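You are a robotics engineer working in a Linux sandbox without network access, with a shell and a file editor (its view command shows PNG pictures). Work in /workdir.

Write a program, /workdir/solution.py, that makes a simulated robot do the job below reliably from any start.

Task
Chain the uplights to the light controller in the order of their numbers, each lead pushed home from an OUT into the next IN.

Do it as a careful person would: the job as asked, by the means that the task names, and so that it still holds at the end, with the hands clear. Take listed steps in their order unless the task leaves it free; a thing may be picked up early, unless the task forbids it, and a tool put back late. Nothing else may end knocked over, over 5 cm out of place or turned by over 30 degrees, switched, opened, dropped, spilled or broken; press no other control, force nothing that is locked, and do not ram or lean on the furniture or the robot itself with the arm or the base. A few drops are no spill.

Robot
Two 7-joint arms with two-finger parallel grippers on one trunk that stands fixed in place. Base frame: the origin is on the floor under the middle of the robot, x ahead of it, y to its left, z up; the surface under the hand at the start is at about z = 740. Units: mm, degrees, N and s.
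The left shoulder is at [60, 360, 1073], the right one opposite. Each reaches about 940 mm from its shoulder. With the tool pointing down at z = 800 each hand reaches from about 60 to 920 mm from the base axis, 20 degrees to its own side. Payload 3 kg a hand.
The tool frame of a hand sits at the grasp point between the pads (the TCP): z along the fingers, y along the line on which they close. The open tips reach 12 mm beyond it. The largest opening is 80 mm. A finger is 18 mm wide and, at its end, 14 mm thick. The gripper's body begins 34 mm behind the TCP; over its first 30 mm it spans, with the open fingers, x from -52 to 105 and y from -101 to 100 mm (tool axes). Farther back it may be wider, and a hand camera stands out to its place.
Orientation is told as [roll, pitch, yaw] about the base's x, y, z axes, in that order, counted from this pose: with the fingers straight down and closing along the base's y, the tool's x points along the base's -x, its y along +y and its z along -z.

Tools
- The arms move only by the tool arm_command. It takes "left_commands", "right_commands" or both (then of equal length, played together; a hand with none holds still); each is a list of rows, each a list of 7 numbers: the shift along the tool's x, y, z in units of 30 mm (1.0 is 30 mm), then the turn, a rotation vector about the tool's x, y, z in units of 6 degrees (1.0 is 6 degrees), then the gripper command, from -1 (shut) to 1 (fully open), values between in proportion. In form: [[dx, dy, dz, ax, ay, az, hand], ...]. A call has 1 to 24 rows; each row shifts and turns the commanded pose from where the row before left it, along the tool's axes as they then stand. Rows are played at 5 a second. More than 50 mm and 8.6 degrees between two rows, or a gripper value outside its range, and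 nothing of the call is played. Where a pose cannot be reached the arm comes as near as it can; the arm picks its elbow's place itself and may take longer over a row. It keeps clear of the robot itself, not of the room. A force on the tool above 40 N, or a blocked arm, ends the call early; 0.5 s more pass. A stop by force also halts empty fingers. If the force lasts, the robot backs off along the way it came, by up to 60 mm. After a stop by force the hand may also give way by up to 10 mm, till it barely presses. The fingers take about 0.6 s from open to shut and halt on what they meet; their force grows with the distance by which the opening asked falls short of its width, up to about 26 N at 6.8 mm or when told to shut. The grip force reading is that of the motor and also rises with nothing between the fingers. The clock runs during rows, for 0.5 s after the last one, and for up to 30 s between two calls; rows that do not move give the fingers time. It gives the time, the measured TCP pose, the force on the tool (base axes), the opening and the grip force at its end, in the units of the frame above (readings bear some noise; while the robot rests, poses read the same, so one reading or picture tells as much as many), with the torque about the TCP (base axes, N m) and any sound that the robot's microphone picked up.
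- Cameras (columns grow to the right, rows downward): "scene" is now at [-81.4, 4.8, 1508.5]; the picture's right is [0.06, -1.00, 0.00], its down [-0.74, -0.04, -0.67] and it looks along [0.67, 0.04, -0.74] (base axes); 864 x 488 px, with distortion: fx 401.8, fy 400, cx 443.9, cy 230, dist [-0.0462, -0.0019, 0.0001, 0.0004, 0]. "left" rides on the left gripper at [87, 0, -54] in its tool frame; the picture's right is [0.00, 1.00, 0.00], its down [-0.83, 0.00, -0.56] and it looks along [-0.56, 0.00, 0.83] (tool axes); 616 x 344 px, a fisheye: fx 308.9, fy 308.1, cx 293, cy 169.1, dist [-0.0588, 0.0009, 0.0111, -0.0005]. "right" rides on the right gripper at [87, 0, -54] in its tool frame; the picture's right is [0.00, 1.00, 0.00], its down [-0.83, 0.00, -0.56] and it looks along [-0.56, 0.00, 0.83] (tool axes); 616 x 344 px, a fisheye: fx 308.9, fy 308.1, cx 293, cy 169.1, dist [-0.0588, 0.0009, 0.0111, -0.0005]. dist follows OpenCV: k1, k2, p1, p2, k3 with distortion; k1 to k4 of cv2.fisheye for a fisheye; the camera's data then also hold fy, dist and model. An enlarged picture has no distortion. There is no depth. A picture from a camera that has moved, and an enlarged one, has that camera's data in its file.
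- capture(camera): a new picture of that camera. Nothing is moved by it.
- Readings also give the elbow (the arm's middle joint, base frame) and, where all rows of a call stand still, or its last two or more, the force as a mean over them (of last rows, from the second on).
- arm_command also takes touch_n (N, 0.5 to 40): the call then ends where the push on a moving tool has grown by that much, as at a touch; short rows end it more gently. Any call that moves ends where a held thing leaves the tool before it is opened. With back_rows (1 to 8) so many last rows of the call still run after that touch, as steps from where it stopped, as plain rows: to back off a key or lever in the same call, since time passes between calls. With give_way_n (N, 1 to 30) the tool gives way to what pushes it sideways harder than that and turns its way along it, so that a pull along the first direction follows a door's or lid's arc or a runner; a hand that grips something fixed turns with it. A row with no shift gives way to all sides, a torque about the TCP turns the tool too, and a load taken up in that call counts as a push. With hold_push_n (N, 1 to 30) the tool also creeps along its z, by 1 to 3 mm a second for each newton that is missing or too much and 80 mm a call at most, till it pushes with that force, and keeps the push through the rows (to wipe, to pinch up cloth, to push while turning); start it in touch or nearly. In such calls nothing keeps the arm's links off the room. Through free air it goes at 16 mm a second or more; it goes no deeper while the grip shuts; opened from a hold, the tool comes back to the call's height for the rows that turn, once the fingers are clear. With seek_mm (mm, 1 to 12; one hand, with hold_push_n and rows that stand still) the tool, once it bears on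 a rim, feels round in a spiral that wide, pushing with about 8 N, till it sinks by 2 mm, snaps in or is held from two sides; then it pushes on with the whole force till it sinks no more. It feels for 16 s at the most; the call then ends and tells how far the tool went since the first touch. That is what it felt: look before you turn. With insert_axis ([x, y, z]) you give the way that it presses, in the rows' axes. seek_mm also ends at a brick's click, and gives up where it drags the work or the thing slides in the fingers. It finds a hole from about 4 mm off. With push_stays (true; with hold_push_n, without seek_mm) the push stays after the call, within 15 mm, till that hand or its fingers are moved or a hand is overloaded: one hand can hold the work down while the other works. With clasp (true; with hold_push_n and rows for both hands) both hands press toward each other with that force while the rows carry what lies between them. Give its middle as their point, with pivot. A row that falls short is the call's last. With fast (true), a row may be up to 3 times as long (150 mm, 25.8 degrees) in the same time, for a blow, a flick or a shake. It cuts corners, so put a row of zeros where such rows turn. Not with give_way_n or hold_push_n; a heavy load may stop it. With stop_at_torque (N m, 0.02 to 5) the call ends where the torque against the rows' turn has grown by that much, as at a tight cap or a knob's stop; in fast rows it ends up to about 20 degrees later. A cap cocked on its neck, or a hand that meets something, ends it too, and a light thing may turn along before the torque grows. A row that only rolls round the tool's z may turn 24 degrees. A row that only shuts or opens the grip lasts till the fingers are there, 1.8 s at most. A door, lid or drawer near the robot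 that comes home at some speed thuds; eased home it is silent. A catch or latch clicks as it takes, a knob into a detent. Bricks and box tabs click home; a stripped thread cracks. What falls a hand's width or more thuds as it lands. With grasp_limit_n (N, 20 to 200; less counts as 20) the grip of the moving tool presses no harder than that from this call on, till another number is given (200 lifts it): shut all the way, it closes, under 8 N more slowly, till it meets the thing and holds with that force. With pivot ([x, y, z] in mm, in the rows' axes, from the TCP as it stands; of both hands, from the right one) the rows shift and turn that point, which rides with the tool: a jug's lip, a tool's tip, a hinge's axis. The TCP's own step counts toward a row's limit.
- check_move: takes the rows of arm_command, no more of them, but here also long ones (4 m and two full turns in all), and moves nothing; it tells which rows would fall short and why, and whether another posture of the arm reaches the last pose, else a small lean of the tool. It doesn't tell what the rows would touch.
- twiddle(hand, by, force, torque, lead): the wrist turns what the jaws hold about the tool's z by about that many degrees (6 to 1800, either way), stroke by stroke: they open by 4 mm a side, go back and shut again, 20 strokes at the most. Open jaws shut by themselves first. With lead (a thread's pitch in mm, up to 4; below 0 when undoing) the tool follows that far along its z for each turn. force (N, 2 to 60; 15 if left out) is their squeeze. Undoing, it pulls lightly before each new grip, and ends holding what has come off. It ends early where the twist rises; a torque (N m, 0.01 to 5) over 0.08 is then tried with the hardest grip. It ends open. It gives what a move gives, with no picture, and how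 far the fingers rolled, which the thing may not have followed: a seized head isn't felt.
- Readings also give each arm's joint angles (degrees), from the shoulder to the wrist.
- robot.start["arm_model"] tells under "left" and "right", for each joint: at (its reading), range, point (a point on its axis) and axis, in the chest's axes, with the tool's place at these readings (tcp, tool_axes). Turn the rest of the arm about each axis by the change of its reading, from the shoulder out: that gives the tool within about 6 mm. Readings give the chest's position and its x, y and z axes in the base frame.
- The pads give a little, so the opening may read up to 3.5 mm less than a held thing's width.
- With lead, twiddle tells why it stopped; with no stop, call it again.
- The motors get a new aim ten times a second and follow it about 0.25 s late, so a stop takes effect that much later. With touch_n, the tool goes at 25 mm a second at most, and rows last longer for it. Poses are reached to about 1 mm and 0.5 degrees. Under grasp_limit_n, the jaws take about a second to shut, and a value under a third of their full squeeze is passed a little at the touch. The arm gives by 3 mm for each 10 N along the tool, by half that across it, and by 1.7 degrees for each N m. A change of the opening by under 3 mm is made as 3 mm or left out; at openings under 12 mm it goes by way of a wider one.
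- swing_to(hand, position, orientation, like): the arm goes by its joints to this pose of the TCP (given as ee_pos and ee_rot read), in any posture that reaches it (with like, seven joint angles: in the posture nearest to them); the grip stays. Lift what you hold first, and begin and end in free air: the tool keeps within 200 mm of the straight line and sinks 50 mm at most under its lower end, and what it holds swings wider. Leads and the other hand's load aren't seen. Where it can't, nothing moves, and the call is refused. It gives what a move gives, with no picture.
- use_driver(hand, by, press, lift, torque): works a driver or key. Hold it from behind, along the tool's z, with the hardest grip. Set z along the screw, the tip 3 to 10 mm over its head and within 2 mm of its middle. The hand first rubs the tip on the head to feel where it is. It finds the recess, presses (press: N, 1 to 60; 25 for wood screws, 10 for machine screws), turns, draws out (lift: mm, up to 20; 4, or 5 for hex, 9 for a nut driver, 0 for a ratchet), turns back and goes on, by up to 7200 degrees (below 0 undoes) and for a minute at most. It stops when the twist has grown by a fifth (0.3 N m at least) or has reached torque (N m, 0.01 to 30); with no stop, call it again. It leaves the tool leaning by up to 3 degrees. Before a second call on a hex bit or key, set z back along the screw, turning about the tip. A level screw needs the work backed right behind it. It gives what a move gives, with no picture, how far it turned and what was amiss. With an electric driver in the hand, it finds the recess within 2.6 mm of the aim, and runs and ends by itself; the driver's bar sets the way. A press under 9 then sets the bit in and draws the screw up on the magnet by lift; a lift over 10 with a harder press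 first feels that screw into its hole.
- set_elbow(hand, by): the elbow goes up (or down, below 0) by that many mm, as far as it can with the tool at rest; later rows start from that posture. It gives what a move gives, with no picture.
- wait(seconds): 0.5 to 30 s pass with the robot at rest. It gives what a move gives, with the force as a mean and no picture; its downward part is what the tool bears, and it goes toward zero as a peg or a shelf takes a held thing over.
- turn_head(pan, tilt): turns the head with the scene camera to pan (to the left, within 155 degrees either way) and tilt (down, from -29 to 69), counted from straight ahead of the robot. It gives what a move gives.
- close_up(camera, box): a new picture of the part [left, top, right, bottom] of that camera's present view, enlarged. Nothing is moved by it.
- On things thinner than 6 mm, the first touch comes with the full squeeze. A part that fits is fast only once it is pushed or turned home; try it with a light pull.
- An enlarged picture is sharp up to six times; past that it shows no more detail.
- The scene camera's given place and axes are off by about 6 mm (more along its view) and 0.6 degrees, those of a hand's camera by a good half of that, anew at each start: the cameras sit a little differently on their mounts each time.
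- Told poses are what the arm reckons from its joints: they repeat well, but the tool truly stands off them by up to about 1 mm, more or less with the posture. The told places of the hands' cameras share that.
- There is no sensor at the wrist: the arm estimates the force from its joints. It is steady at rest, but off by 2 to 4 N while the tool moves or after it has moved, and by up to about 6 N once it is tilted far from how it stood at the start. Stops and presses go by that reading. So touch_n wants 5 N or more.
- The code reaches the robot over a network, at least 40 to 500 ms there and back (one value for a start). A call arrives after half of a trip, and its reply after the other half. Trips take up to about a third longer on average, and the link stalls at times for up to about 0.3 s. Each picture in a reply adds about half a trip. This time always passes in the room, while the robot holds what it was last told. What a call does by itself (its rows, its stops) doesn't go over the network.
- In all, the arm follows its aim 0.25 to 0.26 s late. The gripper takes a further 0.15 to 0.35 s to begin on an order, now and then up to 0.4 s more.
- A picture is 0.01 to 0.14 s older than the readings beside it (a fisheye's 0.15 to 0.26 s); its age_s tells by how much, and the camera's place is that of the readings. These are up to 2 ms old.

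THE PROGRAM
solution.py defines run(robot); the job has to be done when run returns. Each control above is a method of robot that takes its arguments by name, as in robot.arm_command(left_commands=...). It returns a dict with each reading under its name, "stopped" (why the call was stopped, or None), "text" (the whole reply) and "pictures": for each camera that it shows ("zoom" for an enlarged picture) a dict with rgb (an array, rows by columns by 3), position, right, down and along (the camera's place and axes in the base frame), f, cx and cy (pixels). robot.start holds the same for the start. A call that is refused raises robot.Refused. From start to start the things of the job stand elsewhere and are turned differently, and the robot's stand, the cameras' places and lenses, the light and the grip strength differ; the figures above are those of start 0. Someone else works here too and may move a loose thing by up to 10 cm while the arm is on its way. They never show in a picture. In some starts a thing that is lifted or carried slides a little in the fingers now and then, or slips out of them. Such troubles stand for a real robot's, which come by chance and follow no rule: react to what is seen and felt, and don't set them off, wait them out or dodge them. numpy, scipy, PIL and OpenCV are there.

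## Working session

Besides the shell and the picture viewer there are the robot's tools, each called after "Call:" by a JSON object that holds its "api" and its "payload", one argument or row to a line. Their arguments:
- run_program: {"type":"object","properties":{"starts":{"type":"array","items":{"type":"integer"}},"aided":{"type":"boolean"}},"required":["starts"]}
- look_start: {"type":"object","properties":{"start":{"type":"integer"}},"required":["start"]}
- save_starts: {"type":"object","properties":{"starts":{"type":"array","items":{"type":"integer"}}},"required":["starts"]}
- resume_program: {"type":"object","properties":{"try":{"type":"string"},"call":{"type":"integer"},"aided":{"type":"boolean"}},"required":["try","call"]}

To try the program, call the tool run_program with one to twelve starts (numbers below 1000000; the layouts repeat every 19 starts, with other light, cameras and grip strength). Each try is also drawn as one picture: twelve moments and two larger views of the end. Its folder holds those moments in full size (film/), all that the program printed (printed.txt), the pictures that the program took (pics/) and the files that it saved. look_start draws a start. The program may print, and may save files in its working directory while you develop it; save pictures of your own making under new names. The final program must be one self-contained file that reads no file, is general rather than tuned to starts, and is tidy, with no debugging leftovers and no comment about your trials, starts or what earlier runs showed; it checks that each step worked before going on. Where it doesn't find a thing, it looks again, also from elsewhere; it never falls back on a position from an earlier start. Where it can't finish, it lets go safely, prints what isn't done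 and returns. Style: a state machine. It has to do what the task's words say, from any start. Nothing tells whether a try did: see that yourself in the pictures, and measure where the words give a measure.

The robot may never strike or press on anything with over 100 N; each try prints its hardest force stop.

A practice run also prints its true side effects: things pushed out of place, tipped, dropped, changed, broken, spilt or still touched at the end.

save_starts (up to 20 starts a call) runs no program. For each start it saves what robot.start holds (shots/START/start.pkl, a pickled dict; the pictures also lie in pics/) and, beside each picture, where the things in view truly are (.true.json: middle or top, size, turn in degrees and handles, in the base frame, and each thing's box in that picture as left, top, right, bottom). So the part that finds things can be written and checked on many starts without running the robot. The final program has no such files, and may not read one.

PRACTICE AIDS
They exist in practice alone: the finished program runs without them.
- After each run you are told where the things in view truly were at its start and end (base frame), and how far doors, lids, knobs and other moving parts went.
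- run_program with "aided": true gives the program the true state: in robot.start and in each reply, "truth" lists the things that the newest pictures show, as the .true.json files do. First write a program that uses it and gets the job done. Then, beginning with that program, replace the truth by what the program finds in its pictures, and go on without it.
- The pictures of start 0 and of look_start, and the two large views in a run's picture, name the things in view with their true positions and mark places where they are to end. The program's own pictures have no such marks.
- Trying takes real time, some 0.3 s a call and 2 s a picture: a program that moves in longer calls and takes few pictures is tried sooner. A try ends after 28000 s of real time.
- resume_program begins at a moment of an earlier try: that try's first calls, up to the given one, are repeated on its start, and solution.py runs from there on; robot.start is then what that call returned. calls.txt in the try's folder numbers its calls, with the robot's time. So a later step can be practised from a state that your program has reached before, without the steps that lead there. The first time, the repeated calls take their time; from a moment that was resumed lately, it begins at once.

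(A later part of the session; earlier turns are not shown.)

```bash
cd /workdir && wc -l src/*.py && cat src/p7_job.py
```

```text
  383 src/p1_vision.py
  172 src/p2_fit.py
  403 src/p3_arm.py
  127 src/p4_bench.py
  130 src/p5_grasp.py
  298 src/p6_plan.py
  249 src/p7_job.py
 1762 total


# ---------------------------------------------------------------- the job

HEAD_DIRECTIONS = [(0.0, 45.0), (14.0, 51.0), (-14.0, 51.0), (0.0, 38.0)]
MOST_SETBACKS, MOST_SHIFTS = 14, 16


class Job:
    """A state machine: each state is a method that returns the next one."""

    def __init__(self, robot):
        self.line = Line(robot)
        self.head = Head(self.line)
        self.arms = [Arm(self.line, name) for name in HANDS]
        self.bench, self.errand, self.calibrated = None, None, False
        self.snapped, self.pushed, self.failed = set(), [], []
        self.setbacks, self.shifts, self.clearings = 0, 0, [0] * len(CHAIN)

    def run(self):
        state = self.survey
        while state:
            try:
                state = state()
            except (Setback, self.line.robot.Refused) as trouble:
                print("Setback in %s: %s" % (state.__name__, trouble))
                state = self.recover if self.setbacks < 2 * MOST_SETBACKS else self.report

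    def is_home(self, socket):
        """Home is a plug that sits close and was heard to snap, or that went no farther at a second push."""
        if socket not in self.bench.plugged:
            return False
        gap = self.bench.gap(socket)
        return gap < 5.0 if socket in self.snapped else gap < 2.5 and self.pushed.count(socket) > 1

    def survey(self):
        """Takes the arms out of the way and sees how things stand."""
        for arm in self.arms:
            arm.park()
        if self.setbacks > MOST_SETBACKS:
            return self.report
        self.bench = Bench(self.head, HEAD_DIRECTIONS[self.setbacks % len(HEAD_DIRECTIONS)], self.bench and self.bench.area)
        self.arms[HANDS.index("right")].keep_off(self.bench.wall)
        return self.plan if self.calibrated else self.calibrate

    def calibrate(self):
        """Each hand looks at an uplight from several sides, which tells how all cameras sit."""
        seen, measured = [], []
        for arm in self.arms:
            device = max(self.bench.devices[1:], key=lambda device: SIDE[arm.name] * device.origin[1])
            views = []
            for yaw, rise in np.array(((-15.0, 55.0), (40.0, 55.0), (40.0, 32.0), (-15.0, 32.0))) * [SIDE[arm.name], 1.0]:
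                target = device.world([30.0, 0.0, 110.0])
                sight = turn(UP, device.yaw / 2 + yaw) @ turn([0, 1, 0], rise)[:, 0]
                arm.travel(looking(target - 270.0 * sight, device.yaw / 2 + yaw, 90.0 - rise - CAMERA_LEAN))
                views.append(arm.look(corners(target, 75.0 if views else 110.0)))
                if len(views) == 1:
                    found = find_devices(views[0], "uplight", *[(at - 110.0, at + 110.0) for at in device.middle[:2]], 1)
                    if not found:
                        raise Setback("the %s hand doesn't see %s" % (arm.name, device))
                    seen.append(device)
                    device = locate_device(views[0], found[0], 6.0, True)[0]
            mount, device, share = calibrate_hand(views, device)
            if share < 0.6:
                raise Setback("the %s camera's pictures don't agree" % arm.name)
            arm.mount = mount
            measured.append(device)
            arm.park()
        mount, share = calibrate_head(self.bench.close, seen, measured)
        if share < 0.4:
            raise Setback("the scene camera doesn't agree with the hands")
        self.head.mount, self.calibrated = mount, True
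        return self.survey

    def plan(self):
        """Chooses the next errand and the arm for it."""
        bench = self.bench
        open_sockets = [socket for link in CHAIN for socket in link if not self.is_home(socket)]
        if not open_sockets or self.shifts > MOST_SHIFTS:
            return self.report
        short = [socket for socket in open_sockets if socket in bench.plugged]
        errand = Errand(bench, bench.plugged[short[0]], short[0]) if short else Plan(bench, self.clearings).errand()
        errand.choose_arm(self.arms)
        self.errand = errand
        return self.take_again if short else self.inspect

    def inspect(self):
        """Looks at the plug from above and chooses how to take it."""
        errand, bench = self.errand, self.bench
        arm, colour, middle = errand.arm, errand.plug.colour, errand.plug.middle
        arm.swing(arm.overview(errand.plug), errand.postures)
        view = arm.look(corners(errand.plug.tail, [115.0, 115.0, 0.0]))
        ground = Ground(view, *[(at - 150.0, at + 150.0) for at in middle[:2]], bench.devices, 1.5)
        found = [plug for plug in ground.plugs(colour) if length(plug.middle - middle) < 30.0]
        if not found:
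            raise Setback("the %s plug isn't where it was" % colour)
        errand.plug = fit_plug(view, found[0], (3.0, 3.0, 0.1, 0.1, 5.0), (3.0, 1.5))[0]
        cord = cord_from(errand.plug, ground.points()[colour])
        errand.choose_grasp(cord, clutter_round(errand.plug, cord, ground, bench), self.failed)
        arm.prepare(errand.way())
        return self.take

    def holds(self):
        return -3.0 < self.errand.arm.opening - self.errand.thickness < 1.2

    def close_on(self, pose, opening, name):
        """Brings the fingers down round a plug and shuts them."""
        arm = self.errand.arm
        near, top = way_up(pose, ABOVE_ALL, opening, self.bench.obstacles)
        arm.asked = opening
        arm.move(top, near)
        arm.settle(drawn_back(pose, 18.0))
        if arm.feel_to(pose, 4.0) > 3.0:
            raise Setback("the fingers met something above the %s plug" % name)
        arm.grip(0.0)
        if not self.holds():
            raise Setback("the fingers missed the %s plug" % name)

    def take(self):
        """Takes the plug and lifts it."""
        errand = self.errand
        arm, grasp = errand.arm, errand.grasp
        self.failed.append(grasp.pose)
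        self.close_on(grasp.pose, grasp.opening, errand.plug.colour)
        errand.hold = grasp.hold
        arm.move(*errand.lifting, step=20.0)
        if not self.holds():
            raise Setback("the %s plug slipped out" % errand.plug.colour)
        self.failed.pop()
        return self.lay_down if errand.shifting else self.aim

    def lay_down(self):
        """Lays the plug where it can be taken well, or back where it was."""
        errand, obstacles = self.errand, self.bench.obstacles
        arm, hold, errand.hold = errand.arm, errand.hold, None
        self.shifts += 1
        near, top = way_up(errand.place, CARRY_HEIGHT, errand.thickness, obstacles, hold)
        arm.move(*route(arm.pose, top, errand.thickness, obstacles, hold), near, step=20.0)
        arm.feel_to(errand.place, 4.0)
        return self.let_go

    def aim(self):
        """Measures the socket and the plug in one picture, in front of the device's plain face."""
        errand, bench = self.errand, self.bench
        arm, device = errand.arm, errand.device
        arm.move(*route(arm.pose, errand.aiming(errand.hold), errand.thickness, bench.obstacles, errand.hold), step=20.0)
        expected = errand.hold.plug(arm.pose)
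        view = arm.look(np.concatenate([corners(expected.middle, 20.0), corners(errand.seat.front, 25.0),
                                        device_edges(device, False)[:, 0]]))
        if not self.holds():
            raise Setback("the %s plug slipped out" % errand.plug.colour)
        located, share = locate_device(view, device, 8.0, False)
        if share < 0.4:
            raise Setback("%s isn't where it was" % device)
        bench.devices[device.number] = located
        plug, share = fit_plug(view, expected, (2.0, 2.0, 2.0, 3.0, 0.5), (3.0, 1.5, 0.8), True)
        if share < 0.5 or abs(plug.axis[2]) > 0.17:
            raise Setback("the %s plug sits badly in the fingers" % plug.colour)
        errand.hold = Hold(plug, arm.pose)
        return self.enter

    def enter(self):
        """Brings the pin into the socket, up to where it begins to resist."""
        errand, arm = self.errand, self.errand.arm
        errand.choose_roll()
        back = min(errand.depth, -45.0)
        paths = [[arm.pose, shifted(errand.inserted(back - more), rise * UP), errand.inserted(-15.0)]
                 for more in (0.0, 30.0, 60.0) for rise in (25.0, 10.0)]
        path = clearest(paths, errand.thickness, self.bench.obstacles, errand.hold)
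        arm.move(*path[1:], step=15.0)
        arm.settle(errand.inserted(-4.0))
        errand.unloaded = arm.read("ft_force")
        self.line.sounds.clear()
        arm.follow([errand.inserted(depth) for depth in (4.0, 12.0, 14.0)], 2.0, touch_n=8.0)
        if errand.depth > 4.0:
            return self.push
        arm.move(*path[:0:-1], step=15.0)
        errand.misses += 1
        if errand.misses > 2:
            raise Setback("the pin misses the socket")
        return self.aim

    def push(self):
        """Feeds the plug in till it snaps, twisting it to and fro so that the device needn't take a hard push."""
        errand, arm = self.errand, self.errand.arm
        twists = errand.twist * np.array([0.0, 0.5, 1.0, 0.5, 0.0, -0.5, -1.0, -0.5, 0.0])
        sent, allowed = errand.depth, 10.0
        errand.inside = True
        self.pushed.append(errand.socket)
        while errand.room_ahead > 0.3 and allowed < 22.0:
            before = errand.depth
            force = float((errand.unloaded - arm.read("ft_force")) @ errand.seat.axis)
            feed = float(np.clip(1.0 + 0.35 * (allowed - force), 0.2, min(3.0, errand.room_ahead)))
            stopped = arm.trace([errand.inserted(sent + feed * i / 8, twist) for i, twist in enumerate(twists)])
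            if self.line.heard("snap"):
                self.snapped.add(errand.socket)
            if stopped or errand.socket in self.snapped:
                break
            sent += feed
            allowed += 1.0 if errand.depth - before < 0.5 else 0.0
        return self.let_go

    def take_again(self):
        """Takes hold of a plug that sticks in its socket but isn't home."""
        errand, arm = self.errand, self.errand.arm
        self.snapped.discard(errand.socket)
        if self.pushed.count(errand.socket) > 3:
            return self.report
        arm.swing(arm.overview(errand.plug), errand.postures)
        view = arm.look(np.concatenate([corners(errand.plug.middle, 35.0), device_edges(errand.device, False)[:, 0]]))
        located, share = locate_device(view, errand.device, 6.0, False)
        errand.plug = plug_in(view, located, errand.socket[1])
        if share < 0.4 or errand.plug is None:
            raise Setback("%s isn't where it was" % located)
        self.bench.devices[located.number] = located
        errand.hold, errand.inside = proper_hold(errand.plug.colour), True
        errand.choose_roll()
        pose = errand.hold.pose(errand.plug.front, located.yaw, errand.roll)
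        self.close_on(pose, errand.thickness + 10.0, errand.plug.colour)
        self.line.sounds.clear()
        errand.unloaded = arm.read("ft_force")
        return self.push

    def let_go(self):
        """Opens the fingers and takes the hand up and away."""
        arm, self.errand = self.errand.arm, None
        if arm.asked == 0.0:
            arm.grip(max(arm.opening, 2 * BARREL_RADIUS) + 9.0)
        if arm.pose[0][2] < ABOVE_ALL - 10.0:
            arm.follow(way_up(arm.pose, ABOVE_ALL, arm.opening, self.bench.obstacles), 20.0)
        return self.survey

    def recover(self):
        """After a setback: frees the hand, and looks at everything anew from another direction."""
        self.setbacks += 1
        errand = self.errand
        if errand is None:
            return self.survey
        return self.lay_down if errand.hold and not errand.inside and self.holds() else self.let_go

    def report(self):
        for link in CHAIN:
            for number, port in link:
                if self.bench is None or not self.is_home((number, port)):
                    print("Not done: no plug is home in the %s of %s." % (port, "uplight %d" % number if number else "the controller"))


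def run(robot):
    Job(robot).run()
```

```bash
cd /workdir && cat src/p6_plan.py
```

```text
# ---------------------------------------------------------------- what to do next

NEAREST_TO_FACE = 24.7
IN_THE_WAY, MOST_CLEARINGS = 30.0, 2
CRAMPED, ROOMY = 2.0, 7.0
NUDGE_TILT, FINGER_LEAD, FEET_RADIUS, MOST_NUDGED = 45.0, 15.0, 75.0, 45.0


class Errand:
    """What is to be done with one plug: pushed into a socket or, when shifting, laid where that can be done.

    The anchors are points that the plug's cord has to reach; the zone is ground on which it mustn't be laid."""

    def __init__(self, bench, plug, socket, anchors=(), zone=(), shifting=False):
        self.bench, self.plug, self.socket = bench, plug, socket
        self.anchors, self.zone, self.shifting = anchors, zone, shifting
        self.arms = self.arm = self.postures = self.grasp = self.lifting = self.place = None
        self.hold = self.unloaded = None
        self.roll, self.twist, self.mark, self.misses, self.inside = 0.0, 0.0, 0.0, 0, False

    @property
    def device(self):
        return self.bench.devices[self.socket[0]]

    @property
    def seat(self):
        return self.bench.seat(self.socket)

    @property
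    def thickness(self):
        return self.grasp.thickness if self.grasp else 2 * BARREL_RADIUS

    @property
    def depth(self):
        """How far the held plug's pin is in the socket."""
        return PIN + float((self.hold.plug(self.arm.pose).front - self.seat.front) @ self.seat.axis)

    @property
    def room_ahead(self):
        """How much farther the hand may go before its body comes too near the device's face."""
        return float((self.seat.front - self.arm.pose[0]) @ self.seat.axis) - NEAREST_TO_FACE

    def inserted(self, depth, twist=0.0):
        """The hand's pose that has the pin so deep in the socket. The socket levels the plug as it enters."""
        along = np.interp(depth, (4.0, 12.0), (PIN, GRIP_POINT))
        return self.hold.pose(self.seat.at(depth - PIN), self.seat.yaw, self.roll + twist, along)

    def aiming(self, hold):
        """The pose from which the hand's camera sees the socket, and the plug against a plain face."""
        number, port = self.socket
        across, height = (np.sign(PORTS["uplight"][port]) * 45.0, 112.0) if number else (25.0, 72.0)
        poses = [hold.pose(self.device.world([-back, across, height]), self.device.yaw) for back in (85.0, 105.0, 130.0, 160.0)]
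        return next((pose for pose in poses if clearance(pose, 15.0, self.bench.obstacles, hold) > 15.0), poses[-1])

    def choose_roll(self):
        own = (self.device, self.bench.plugged.get(self.socket))
        others = [thing for thing in self.bench.obstacles if thing not in own]
        self.roll, self.twist, self.mark = roll_and_twist(self.hold or proper_hold(None), self.seat, others)

    def ease(self, arm, *places):
        """How much reach the arm has to spare in holding the plug properly at these places."""
        return min(arm.spare_reach(proper_hold(None).pose(place.front, place.yaw)) for place in places)

    def pushing(self):
        """The poses that the hand passes from above the table to where the plug is home."""
        hold = proper_hold(None)
        return [self.aiming(hold)] + [hold.pose(self.seat.front, self.seat.yaw, self.roll + side * self.twist) for side in (-1, 1)]

    def choose_arm(self, arms):
        """Chooses the arm and its posture. If neither arm can do it all, the plug has to be shifted first."""
        self.arms, choices = arms, []
        self.choose_roll()
        pose = proper_hold(None).pose(self.plug.front, self.plug.yaw)
        taking = [] if self.socket in self.bench.plugged else [at_height(pose, ABOVE_ALL), pose, at_height(pose, CARRY_HEIGHT)]
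        for arm in sorted(arms, key=lambda arm: -self.ease(arm, self.plug, self.seat)):
            if not self.shifting and self.ease(arm, self.plug, self.seat) > SPARE_REACH:
                path = [arm.overview(self.plug)] + taking + self.pushing()
                choices.append((*arm.linkage.best_postures(path, arm.angles), arm))
                if choices[-1][0] > GOOD_ROOM:
                    break
        room, self.postures, self.arm = max(choices, key=lambda choice: choice[0], default=(-99.0, None, None))
        if room < 0.0:
            self.shifting, self.arm = True, max(arms, key=lambda arm: self.ease(arm, self.plug))
            self.postures = self.arm.linkage.best_postures([self.arm.overview(self.plug)] * 2, self.arm.angles)[1]

    def choose_grasp(self, cord, clutter, failed):
        """Chooses the grasp, the way to lift the plug, and where to lay it if it isn't pushed in."""
        obstacles = self.bench.obstacles
        self.grasp = best_grasp(proper_grasps(self.plug), self.arm, obstacles, clutter, failed)
        if self.grasp is None:
            self.shifting = True
            self.grasp = best_grasp(shifting_grasps(self.plug, cord), self.arm, obstacles, clutter, failed)
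        if self.grasp is None:
            raise Setback("the %s plug can't be taken" % self.plug.colour)
        pose, hold = self.grasp.pose, self.grasp.hold
        shedding = self.grasp.shedding(clutter, self.slack_behind())
        if shedding and path_clearance([pose] + shedding, self.thickness, obstacles) > 4.0:
            self.lifting = shedding + [at_height((shedding[-1][0], pose[1]), CARRY_HEIGHT)]
        else:
            self.lifting = way_up(pose, CARRY_HEIGHT, self.thickness, obstacles, hold)
        spot = free_spot(self.bench, self.plug, self.anchors, self.zone, self.misfit) if self.shifting else self.plug
        self.place = self.grasp.pose_at(spot)

    def slack_behind(self):
        """How far the grasped point can be drawn back before the cord comes taut."""
        slides = np.arange(0.0, 200.0, 10.0)
        taken = max(length(self.grasp.point - self.plug.front) - BARREL - BOOT, 0.0)
        taut = apart(self.grasp.point - np.outer(slides, self.plug.axis), self.anchors[0]) > TETHER - taken
        return float(slides[taut].min(initial=200.0))

    def misfit(self, spot):
        """What speaks against laying the plug at a spot, and against taking it from there to its socket."""
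        pose = self.grasp.pose_at(spot)
        if not self.arm.reaches(pose):
            return np.inf
        laying, taking = (clearance(shifted(near, 10.0 * UP), 30.0, self.bench.obstacles) for near in (pose, proper_grasps(spot)[0].pose))
        stranded = max(self.ease(arm, spot, self.seat) for arm in self.arms) < 2 * SPARE_REACH
        return np.inf if laying < 12.0 else 12.0 * stranded + max(22.0 - min(laying, taking), 0.0) / 2.0

    def way(self):
        """The poses that the hand will pass once the grasp is chosen."""
        end = [at_height(self.place, CARRY_HEIGHT), self.place] if self.shifting else self.pushing()
        return [at_height(self.grasp.pose, ABOVE_ALL), self.grasp.pose] + self.lifting + end


def cord_between(start, end):
    """The curve in which the cord between two plugs hangs."""
    share = np.linspace(0.0, 1.0, 40)[:, None]
    for reach in np.arange(20.0, 400.0, 5.0):
        knots = start.tail, 3 * (start.tail - reach * start.axis), 3 * (end.tail - reach * end.axis), end.tail
        curve = sum(share ** i * (1.0 - share) ** (3 - i) * knot for i, knot in enumerate(knots))
        if np.linalg.norm(np.diff(curve, axis=0), axis=1).sum() > CORD:
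            break
    return curve


def lead_colours(bench):
    """For each link the colour of its lead: the one that is begun, else the handiest."""
    for colour in HUES:
        if len(bench.loose[colour] + bench.anchored(colour)) < 2:
            raise Setback("a %s plug isn't in view" % colour)

    def cost(colour, link):
        begun = {bench.plugged[socket].colour for socket in link if socket in bench.plugged}
        offset = sum(plug.front[1] for plug in bench.loose[colour] + bench.anchored(colour)) - sum(bench.seat(socket).front[1] for socket in link)
        return offset ** 2 + 1e9 * len(begun - {colour})

    return min(itertools.permutations(HUES), key=lambda order: sum(map(cost, order, CHAIN)))


class Plan:
    """Chooses the next errand. The links are closed in the order of the chain.

    A plug must not get under the cord of an earlier link, or the leads would tangle. So a plug that
    lies where such a cord will hang is put away first: into its own socket, or aside."""

    def __init__(self, bench, clearings):
        self.bench, self.clearings, self.colours = bench, clearings, lead_colours(bench)
        self.now = next(index for index in range(len(CHAIN)) if self.loose(index))
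        self.zones = [self.loops_before(index) for index in range(len(CHAIN))]

    def loose(self, index):
        return self.bench.loose[self.colours[index]]

    def loops_before(self, index):
        curves = [cord_between(*map(self.bench.seat, link)) for link in CHAIN[:index]]
        return self.bench.behind(np.reshape(curves, (-1, 3)))

    def in_the_way(self, index):
        """That loose plug of a link's lead which is nearest to the link's zone, if it is too near."""
        gaps = [apart(plug.at(FOOTPRINT), self.zones[index]).min() for plug in self.loose(index)]
        if min(gaps, default=IN_THE_WAY) < IN_THE_WAY and self.clearings[index] < MOST_CLEARINGS:
            return self.loose(index)[int(np.argmin(gaps))]
        return None

    def pairs(self, index):
        """The loose plugs of a link's lead, each with the open socket on its side."""
        sockets = [socket for socket in CHAIN[index] if socket not in self.bench.plugged]
        return list(zip(sorted(self.loose(index), key=lambda plug: plug.front[1]),
                        sorted(sockets, key=lambda socket: self.bench.seat(socket).front[1])))

    def partner(self, plug):
        return next(other for other in self.bench.loose[plug.colour] + self.bench.anchored(plug.colour) if other is not plug)

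    def aside(self, index, plug):
        self.clearings[index] += 1
        socket = next(socket for other, socket in self.pairs(index) if other is plug)
        return Errand(self.bench, plug, socket, [self.partner(plug).tail], self.zones[index], True)

    def into(self, index, plug, socket):
        """The errand that puts a plug into a socket, or first brings the lead's other plug near enough."""
        partner, seat = self.partner(plug), self.bench.seat(socket)
        if len(self.loose(index)) == 2 and length(partner.tail - seat.tail) > TETHER:
            other = next(other for other in CHAIN[index] if other != socket)
            return Errand(self.bench, partner, other, [plug.tail, seat.tail], self.zones[index], True)
        return Errand(self.bench, plug, socket, [partner.tail], self.zones[index], False)

    def early(self, index):
        """Of a link's plugs and sockets, the pair whose socket is the nearer to those of the first link."""
        middle = np.mean([self.bench.seat(socket).front for socket in CHAIN[0]], axis=0)
        return min(self.pairs(index), key=lambda pair: length(self.bench.seat(pair[1]).front - middle))

    def first(self, index):
        """The plug and the socket to go on with: the other plug is to stay in its cord's reach, and clear of that cord."""
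        def cost(pair):
            plug, socket = pair
            partner, seat = self.partner(plug), self.bench.seat(socket)
            other = self.bench.seat(next(other for other in CHAIN[index] if other != socket))
            beside = np.sign(other.front[1] - seat.front[1]) * ((partner.middle - seat.front) @ seat.frame[:, 1])
            return (max(length(partner.tail - seat.tail) - TETHER, 0.0) / 2.0 + max(60.0 - beside, 0.0) / 30.0
                    + 2.0 * (pair not in pairs) + 0.1 * (socket[1] == "IN"))

        pairs = self.pairs(index)
        return min(((plug, socket) for plug, _ in pairs for _, socket in pairs), key=cost)

    def errand(self):
        bench, now = self.bench, self.now
        under = now < 2 and bench.lies_under(self.colours[2], self.colours[1])
        if now < 2 and not under:
            self.zones[2] = np.concatenate([self.zones[2], bench.behind(bench.cords[self.colours[1]][::12])])
        for index in (1, 2) if under else (2, 1):
            plug = self.in_the_way(index) if index > now else None
            if plug is None:
                continue
            if len(self.loose(index)) < 2 or (index == 2 and not under):
                return self.aside(index, plug)
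            plug, socket = self.early(index)
            self.zones[now] = np.concatenate([self.zones[now], cord_between(bench.seat(socket), self.partner(plug))])
            covered = self.in_the_way(now) if now == 0 else None
            return self.aside(now, covered) if covered else self.into(index, plug, socket)
        return self.into(now, *self.first(now))


def room_at(socket, devices):
    """The mark for the hand's room at a socket, with the other plugs in their sockets."""
    seats = {other: Plug(None, devices[other[0]].socket(other[1]), devices[other[0]].inward) for link in CHAIN for other in link}
    things = [seat for other, seat in seats.items() if other not in (socket, (socket[0], "OUT"))]
    things += [device for device in devices if device.number != socket[0]]
    near = [thing for thing in things if thing.distance(seats[socket].tail) < 150.0]
    return roll_and_twist(proper_hold(None), seats[socket], near)[2]


class Nudge:
    """A short push on an uplight's face with the shut fingers, and what it is expected to do."""

    def __init__(self, device, offset, slant, distance):
        self.before, self.device = device, device
        self.start = device.world([0.0, offset, SOCKET_HEIGHT + 2.0])
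        self.shift = distance * heading(device.yaw + slant)
        for share in np.arange(10) / 10.0:
            lever = (self.start + share * self.shift - self.device.middle) * [1.0, 1.0, 0.0]
            spin = np.degrees(np.cross(lever, self.shift / 10.0)[2] / (FEET_RADIUS ** 2 + lever @ lever))
            swing = self.device.origin - self.start - share * self.shift
            self.device = self.device.moved([*(self.shift / 10.0 + turn(UP, spin) @ swing - swing), spin])
        self.moved = max(length(self.device.middle - device.middle), 1.7 * abs(self.device.yaw - device.yaw))
        self.arm = self.postures = self.path = None

    def poses(self, roll):
        """Before the face, at the face, at the end of the push, and drawn back from there."""
        return [(point - (FINGER_LEAD + back) * device.inward, hand_axes(device.yaw, NUDGE_TILT, roll)) for point, device, back in (
            (self.start, self.before, 12.0), (self.start, self.before, 0.0),
            (self.start + self.shift, self.device, 0.0), (self.start + self.shift, self.device, 20.0))]

    def find_way(self, bench, arms):
        """Whether an arm can do it; if so, its way is kept."""
        others = [thing for thing in bench.obstacles if thing is not self.before]
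        if any(other.distance(self.device.case).min() < 3.0 for other in bench.devices if other is not self.before):
            return False
        poses = max((self.poses(roll) for roll in (0.0, -20.0, 20.0)), key=lambda path: min(path_clearance(path, 0.0, others), 9.0))
        self.arm = max(arms, key=lambda arm: arm.spare_reach(poses[2]))
        if path_clearance(poses, 0.0, others) < 4.0 or not self.arm.reaches(poses[2]):
            return False
        down = way_up(poses[0], ABOVE_ALL, 0.0, bench.obstacles)[::-1]
        self.path = [at_height((down[0][0], hand_axes(self.before.yaw)), SWING_HEIGHT)] + down + poses
        room, self.postures = self.arm.linkage.best_postures(self.path, self.arm.angles)
        return room > 0.0


def best_nudge(bench, socket, arms, nudged):
    """The least nudge of an uplight that makes room for the hand at a socket without taking it from the others."""
    seat = bench.seat(socket)
    others = [other for link in CHAIN for other in link if other != socket and other not in bench.plugged]

    def devices_after(nudge):
        return [nudge.device if device is nudge.before else device for device in bench.devices]

    nudges = [Nudge(device, offset, slant, distance) for device in bench.devices[1:] if device.distance(seat.tail) < 130.0
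              for offset, slant in ((0.0, 0.0), (-45.0, 0.0), (45.0, 0.0), (-45.0, -20.0), (45.0, 20.0)) for distance in (15.0, 28.0, 42.0)]
    rated = [(min(room_at(socket, devices_after(nudge)), ROOMY), nudge) for nudge in nudges
             if nudge.moved + nudged[nudge.before.number] < MOST_NUDGED]
    present = room_at(socket, bench.devices)
    for room, nudge in sorted(rated, key=lambda choice: 0.03 * choice[1].moved - choice[0]):
        if room > present + 1.5 and nudge.find_way(bench, arms) and all(
                room_at(other, devices_after(nudge)) > min(room_at(other, bench.devices) - 0.5, room - 2.0) for other in others):
            return nudge
    return None
```

```bash
cd /workdir && cat src/p3_arm.py
```

```text
# ---------------------------------------------------------------- the hand and the room it needs
# A pose is the tool's position and its axes. The hand leans back by TILT when it holds a plug, so
# that it stays clear of a device's face when the plug is home.

TILT, GRIP_BACK, GRIP_HEIGHT = 28.0, 31.5, 16.0
GRIP_POINT = -GRIP_BACK + (GRIP_HEIGHT - BARREL_RADIUS) * np.tan(np.radians(TILT))
CARRY_HEIGHT, ABOVE_ALL, SWING_HEIGHT = TABLE + 85.0, TABLE + 190.0, TABLE + 270.0
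CAMERA, CAMERA_LEAN = np.array([87.0, 0.0, -54.0]), 34.2
SPARE_REACH, GOOD_ROOM = 12.0, 12.0


class Setback(Exception):
    """A step didn't come out as it should."""


def hand_axes(yaw, tilt=TILT, roll=0.0):
    return turn(UP, yaw) @ turn([1, 0, 0], roll) @ turn([0, 1, 0], -tilt) @ np.diag([-1.0, 1.0, -1.0])


def looking(eye, yaw, tilt):
    axes = hand_axes(yaw, tilt)
    return eye - axes @ CAMERA, axes


def shifted(pose, by):
    return pose[0] + by, pose[1]


def at_height(pose, z):
    return shifted(pose, (z - pose[0][2]) * UP)


def drawn_back(pose, by):
    return shifted(pose, -by * pose[1][:, 2])


def spin_between(axes, other):
    return np.degrees(Rotation.from_matrix(axes.T @ other).as_rotvec())


def alike(pose, other, distance, angle):
    return length(pose[0] - other[0]) < distance and length(spin_between(pose[1], other[1])) < angle


def steps(start, goal, step, angle):
    """Evenly spaced poses from start to goal, without the first."""
    spin = spin_between(start[1], goal[1])
    count = int(max(length(goal[0] - start[0]) / step, length(spin) / angle)) + 1
    return [(start[0] + share * (goal[0] - start[0]), start[1] @ turn(spin, share))
            for share in np.arange(1, count + 1) / count]


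class Hold:
    """How a plug sits in the hand, in the tool's axes."""

    def __init__(self, plug, pose):
        self.colour = plug.colour
        self.front, self.axis = (plug.front - pose[0]) @ pose[1], plug.axis @ pose[1]

    def plug(self, pose):
        return Plug(self.colour, pose[0] + pose[1] @ self.front, pose[1] @ self.axis)

    def pose(self, front, yaw, roll=0.0, along=GRIP_POINT):
        """The hand's pose that has the plug at front and pointing to yaw.

        A plug can pitch between the pads; it is then in place at the point that along names."""
        axes = hand_axes(yaw, TILT, roll)
        return front + along * heading(yaw) - axes @ (self.front + along * self.axis), axes


def proper_hold(colour):
    return Hold(Plug(colour, [GRIP_BACK, 0.0, BARREL_RADIUS], heading(0.0)), (GRIP_HEIGHT * UP, hand_axes(0.0)))


def balls(x, y, z, radius):
    return np.array(list(itertools.product(x, y, z, [radius])), float)


HAND_BODY = np.concatenate([
    balls((-9, 9), np.linspace(-91, 91, 27), np.linspace(-102, -45, 8), 10),
    balls((-48, -32), (-13, 0, 13), (-80, -66, -52), 4),
    balls((85, 93, 100), (-4, 4), (-74, -62), 10),
    balls((0,), (0,), (-150, -165), 44),
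    balls((0,), (0,), (-205, -235), 55),
])


def clearance(pose, opening, obstacles, hold=None):
    """The gap between the hand, with the plug it holds, and the obstacles or the table."""
    fingers = [balls((0,), (y, -y), z, radius) for y, z, radius in (
        (opening / 2 + 6, (4, -6), 10), (opening / 2 + 12, (-18, -30), 12))]
    pin = [] if hold is None else [np.array([[*(hold.front + along * hold.axis), 5.0] for along in (0, 12, 25)])]
    parts = np.concatenate([HAND_BODY] + fingers + pin)
    points = parts[:, :3] @ pose[1].T + pose[0]
    gaps = [(thing.distance(points) - parts[:, 3]).min() for thing in obstacles]
    return float(min(gaps + [(points[:len(HAND_BODY), 2] - HAND_BODY[:, 3]).min() - TABLE]))


def path_clearance(poses, opening, obstacles, hold=None):
    return min(clearance(pose, opening, obstacles, hold)
               for a, b in zip(poses, poses[1:]) for pose in steps(a, b, 12.0, 6.0))


def clearest(paths, opening, obstacles, hold=None):
    """The first of these paths that is about as clear as its ends are, else the clearest."""
    enough = min(13.0, *(clearance(paths[0][end], opening, obstacles, hold) for end in (0, -1))) - 1.0
    gaps = []
    for path in paths:
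        gaps.append(path_clearance(path, opening, obstacles, hold))
        if gaps[-1] >= enough:
            break
    return paths[int(np.argmax(gaps))]


def route(start, goal, opening, obstacles, hold=None):
    """Poses that lead to goal clear of the obstacles: straight, else round them on the robot's side."""
    paths = [[start, goal]]
    for back in (0.0, 30.0, 60.0, 100.0, 150.0):
        x = min(start[0][0], goal[0][0]) - back
        paths.append([start] + [shifted(pose, [x - pose[0][0], 0.0, 0.0]) for pose in (start, goal)] + [goal])
    return clearest(paths, opening, obstacles, hold)[1:]


def way_up(pose, height, opening, obstacles, hold=None):
    """Poses that lead from pose back along the fingers and then up to a height."""
    near = drawn_back(pose, 30.0)
    tops = [at_height(shifted(near, [-back, side, 0.0]), max(height, near[0][2]))
            for back in (15.0, 50.0, 100.0) for side in (0.0, -0.6 * back, 0.6 * back)]
    return [near, clearest([[near, top] for top in tops], opening, obstacles, hold)[-1]]


def roll_and_twist(hold, seat, obstacles):
    """The roll about the plug's axis that lets the hand past the obstacles, the twist it has room for, and a mark for that room."""
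    rolls = np.arange(-54.0, 55.0, 1.5)
    entry, half_in, home = ([clearance(hold.pose(seat.at(along), seat.yaw, roll), 2 * BARREL_RADIUS, obstacles) for roll in rolls]
                            for along in (-34.0, -15.0, 0.0))
    choices = []
    for reach in range(1, 9):
        least = np.minimum(entry, minimum_filter1d(np.minimum(half_in, home), 2 * reach + 1, mode="constant", cval=-99.0))
        marks = np.minimum(least, 3.0) + 0.15 * np.minimum(least, 12.0) + 0.6 * reach - 0.01 * np.abs(rolls)
        choices.append((marks.max(), rolls[marks.argmax()], 1.5 * reach))
    mark, roll, twist = max(choices)
    return roll, twist, mark


# ---------------------------------------------------------------- the robot

class Linkage:
    """An arm's joints and links, for choosing a posture in which it follows a path well."""

    def __init__(self, model, chest):
        self.at, self.range = np.array(model["at"]), np.array(model["range"])
        self.points, self.axes = np.array(model["point"]) + chest, unit(np.array(model["axis"]))
        self.tool = np.array(model["tcp"]) + chest, np.array(model["tool_axes"]).T
        self.shoulder = self.points[0]
        self.outmost = abs(self.shoulder[1]) + 80.0

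    def forward(self, angles):
        """The tool's pose, the elbow's place and the Jacobian at these angles."""
        spins = Rotation.from_rotvec(np.radians(angles - self.at)[:, None] * self.axes).as_matrix()
        frame, origin, points, axes = np.eye(3), np.zeros(3), [], []
        for point, axis, spin in zip(self.points, self.axes, spins):
            points.append(origin + frame @ point)
            axes.append(frame @ axis)
            origin, frame = origin + frame @ (point - spin @ point), frame @ spin
        position = origin + frame @ self.tool[0]
        return (position, frame @ self.tool[1]), points[3], np.hstack([np.cross(axes, position - points) / 300.0, axes]).T

    def toward(self, angles, pose, rounds):
        """The angles that take the tool to a pose with the least motion, and the room that they leave.

        Room is the least of the margins, in degrees or their like: to the joints' ends, to a straight
        wrist, to singular postures, and to the elbow's outmost place."""
        for _ in range(rounds):
            now, elbow, jacobian = self.forward(angles)
            miss = np.append((pose[0] - now[0]) / 300.0, np.radians(now[1] @ spin_between(now[1], pose[1])))
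            step = jacobian.T @ np.linalg.solve(jacobian @ jacobian.T + 1e-4 * np.eye(6), miss)
            angles = angles + np.degrees(step) / max(1.0, length(step) / 0.6)
        return angles, min((angles - self.range[:, 0]).min(), (self.range[:, 1] - angles).min() + 5.0,
                           angles[5] / 2 + 15.0, 150.0 * np.linalg.svd(jacobian, compute_uv=False)[-1],
                           (self.outmost - elbow[1] * np.sign(self.shoulder[1])) / 2,
                           99.0 - 3000.0 * length(miss))

    def room_along(self, angles, path):
        least = np.inf
        for pose in [pose for a, b in zip(path, path[1:]) for pose in steps(a, b, 70.0, 14.0)]:
            angles, room = self.toward(angles, pose, 3)
            least = min(least, room)
            if least < -20.0:
                break
        return least

    def postures(self, pose):
        """Postures that reach a pose, with the elbow swung to all its places."""
        found = []
        for swing, wrist in itertools.product((-40.0, 20.0, 80.0), (-60.0, 60.0)):
            seed = np.array([swing + 15.0, 20.0 + 0.4 * abs(swing), -0.8 * swing, 130.0, wrist, 60.0, 0.0])
            first = self.toward(seed, pose, 9)[0]
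            for sense in (1.0, -1.0):
                angles, drift = first, sense * np.linalg.svd(self.forward(first)[2])[2][-1]
                for _ in range(16):
                    angles, room = self.toward(angles + 22.0 * drift, pose, 2)
                    free = np.linalg.svd(self.forward(angles)[2])[2][-1]
                    drift = free * np.sign(free @ drift)
                    if room > 5.0 and all(length(angles - other) > 15.0 for other in found):
                        found.append(angles)
        return found

    def best_postures(self, path, present):
        """The most room that a path can have, and a few unlike postures to begin it in, the best first."""
        choices = [(min(self.room_along(angles, path), 30.0), angles) for angles in self.postures(path[0])]
        choices.sort(key=lambda choice: 0.02 * length(choice[1] - present) - choice[0])
        best = []
        for room, angles in choices:
            if room > min(choices[0][0] - 1.0, 5.0) and all(length(angles - other) > 45.0 for other in best):
                best.append(angles)
        return choices[0][0] if choices else -99.0, best[:4]


class Line:
    """The line to the robot. It keeps the latest readings and what was heard."""

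    def __init__(self, robot):
        self.robot, self.reading, self.sounds = robot, robot.start, []

    def order(self, control, **arguments):
        self.reading = getattr(self.robot, control)(**arguments)
        self.sounds.append(str(self.reading.get("heard") or ""))
        return self.reading

    def heard(self, sound):
        return any(sound in text for text in self.sounds)

    def capture(self, camera):
        return self.robot.capture(camera=camera)["pictures"][camera]

    def close_up(self, camera, whole, points, aspect):
        """An enlarged picture of that part of the whole view in which the points lie."""
        size = np.array(whole.bright.shape[::-1], float)
        pixels = np.clip(whole.project(points), 0.0, size)
        low, high = pixels.min(axis=0), pixels.max(axis=0)
        half = np.minimum(np.array([aspect, 1.0]) * ((high - low) / [aspect, 1.0]).max(), size - 1.0) / 2
        middle = np.clip((low + high) / 2, half + 0.1, size - half - 0.1)
        box = [float(edge) for edge in (*(middle - half), *(middle + half))]
        return self.robot.close_up(camera=camera, box=box)["pictures"]["zoom"]


class Head:
    def __init__(self, line):
        self.line, self.mount, self.direction, self.whole = line, np.zeros(6), None, None

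    def look(self, direction, points=None):
        """What the scene camera sees with the head at this pan and tilt; enlarged round any points."""
        if direction != self.direction:
            self.line.order("turn_head", pan=direction[0], tilt=direction[1])
        if direction != self.direction or points is None:
            picture = self.line.capture("scene")
            frame = np.array([picture[key] for key in ("right", "down", "along")], float).T
            self.direction, self.whole = direction, View(picture, frame, self.mount)
        if points is None:
            return self.whole
        picture = self.line.close_up("scene", self.whole.remount(self.mount), points, 16.0 / 9.0)
        return View(picture, self.whole.frame, self.mount)


class Arm:
    def __init__(self, line, name):
        self.line, self.name = line, name
        self.asked = 80.0
        self.mount = np.zeros(6)
        self.first_pose, self.first_picture = self.pose, line.reading["pictures"][name]
        self.linkage = Linkage(line.reading["arm_model"][name], np.array(line.reading["chest position"]))
        self.rest = (np.array([380.0, 340.0 * SIDE[name], 1200.0]), hand_axes(0.0, 0.0))

    def read(self, what):
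        return np.array(self.line.reading[self.name + "_" + what], float)

    @property
    def pose(self):
        angles = Rotation.from_euler("xyz", self.read("ee_rot"), degrees=True)
        return self.read("ee_pos"), angles.as_matrix() @ hand_axes(0.0, 0.0)

    @property
    def opening(self):
        return float(self.read("opening"))

    @property
    def angles(self):
        return self.read("joint angles")

    def keep_off(self, wall):
        """Keeps the resting hand and the elbow away from a wall on this arm's side."""
        self.rest[0][1] = SIDE[self.name] * min(340.0, abs(wall.y) - 260.0)
        self.linkage.outmost = min(440.0, abs(wall.y) - 70.0)

    def spare_reach(self, pose):
        """How much farther the arm could stretch at this pose, from the lengths of its links."""
        wrist = pose[0] - 207.0 * pose[1][:, 2] - self.linkage.shoulder
        along = wrist @ pose[1][:, 2]
        return 717.0 - float(np.hypot(along, length(wrist - along * pose[1][:, 2]) - 88.0))

    def reaches(self, pose):
        return self.spare_reach(pose) > SPARE_REACH and abs(yaw_of(np.cross(pose[1][:, 1], UP))) < 110.0

    def row(self, shift=(0.0, 0.0, 0.0), spin=(0.0, 0.0, 0.0)):
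        return [float(value) for value in (*np.divide(shift, 30.0), *np.divide(spin, 6.0), self.asked / 40.0 - 1.0)]

    def play(self, rows, **options):
        """Plays the rows and tells why they were stopped, if they were."""
        for first in range(0, len(rows), 24):
            reply = self.line.order("arm_command", **{self.name + "_commands": rows[first:first + 24]}, **options)
            if reply["stopped"]:
                return reply["stopped"]
        return None

    def trace(self, poses, **options):
        """Makes the steps that lie between the poses, from wherever the arm was last sent."""
        return self.play([self.row((b[0] - a[0]) @ a[1], spin_between(a[1], b[1]))
                          for a, b in zip(poses, poses[1:])], **options)

    def follow(self, path, step, **options):
        poses = [self.pose]
        for goal in path:
            poses += steps(poses[-1], goal, step, min(7.5, step / 3.0))
        return self.trace(poses, **options)

    def is_at(self, pose, distance=2.5, angle=1.5):
        return alike(self.pose, pose, distance, angle)

    def move(self, *path, step=35.0, **options):
        stopped = self.follow(path, step, **options)
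        if not stopped and not self.is_at(path[-1]):
            stopped = self.follow(path[-1:], step, **options)
        if stopped or not self.is_at(path[-1]):
            raise Setback("the %s arm didn't arrive: %s" % (self.name, stopped or "it fell short"))

    def settle(self, pose):
        for _ in range(2):
            if not self.is_at(pose, 0.6, 0.5):
                self.follow([pose], 10.0)

    def feel_to(self, pose, step, force=7.0):
        """Goes to the pose slowly, halting at a touch, and tells by how much it stayed short."""
        self.follow([pose], step, touch_n=force)
        return length(self.pose[0] - pose[0])

    def grip(self, opening):
        self.asked = float(opening)
        self.play([self.row()])

    def travel(self, pose):
        """From above the devices to another pose above them."""
        height = max(self.pose[0][2], pose[0][2])
        self.move(at_height(self.pose, max(self.pose[0][2], ABOVE_ALL)), at_height(pose, (height + pose[0][2]) / 2), pose)

    def overview(self, plug):
        """A pose high above a plug from which the hand's camera sees it."""
        yaw = float(np.clip(plug.yaw, -60.0, 60.0))
        poses = [at_height((plug.middle - back * heading(way), hand_axes(way, tilt)), SWING_HEIGHT)
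                 for back, tilt in ((20.0, -10.0), (70.0, 0.0), (120.0, 12.0), (170.0, 24.0)) for way in (yaw, 0.0)]
        return next((pose for pose in poses if self.spare_reach(pose) > 50.0), poses[-1])

    def swing(self, pose, postures):
        """From high above the table to another such pose, in the first of the postures that the arm can get into."""
        orientation = Rotation.from_matrix(pose[1] @ hand_axes(0.0, 0.0)).as_euler("xyz", degrees=True)
        for _ in range(2):
            for angles in postures:
                with contextlib.suppress(self.line.robot.Refused):
                    self.line.order("swing_to", hand=self.name, position=pose[0].tolist(),
                                    orientation=orientation.tolist(), like=angles.tolist())
                    return
            if self.is_at(pose):
                return
            self.follow([pose], 45.0)

    def prepare(self, path):
        """High above the table: changes the posture if the arm wouldn't follow a path well in this one."""
        path = [self.pose] + path
        room = self.linkage.room_along(self.angles, path)
        if room < GOOD_ROOM / 2:
            better, postures = self.linkage.best_postures(path, self.angles)
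            if better > room + 4.0:
                self.swing(self.pose, postures)

    def park(self):
        """From above the devices to the arm's resting posture, out of the scene camera's view."""
        upright = self.linkage.toward(np.array([0.0, -45.0, 0.0, 140.0, 0.0, 85.0, 0.0]), self.rest, 9)[0]
        if self.pose[0][2] < SWING_HEIGHT - 5.0:
            self.follow([at_height(self.pose, SWING_HEIGHT)], 45.0)
        if not self.is_at(self.rest, 30.0, 5.0) or np.abs(self.angles - upright).max() > 30.0:
            self.swing(self.rest, [upright])

    def look(self, points=None):
        """What the hand's camera sees once the arm is at rest; enlarged round any points."""
        self.play([self.row()] * 2)
        position, axes = self.pose
        if points is None:
            return View(self.line.capture(self.name), axes, self.mount)
        then = (points - position) @ axes @ self.first_pose[1].T + self.first_pose[0]
        whole = View(self.first_picture, axes, np.zeros(6))
        return View(self.line.close_up(self.name, whole, then, 1.0), axes, self.mount)
```

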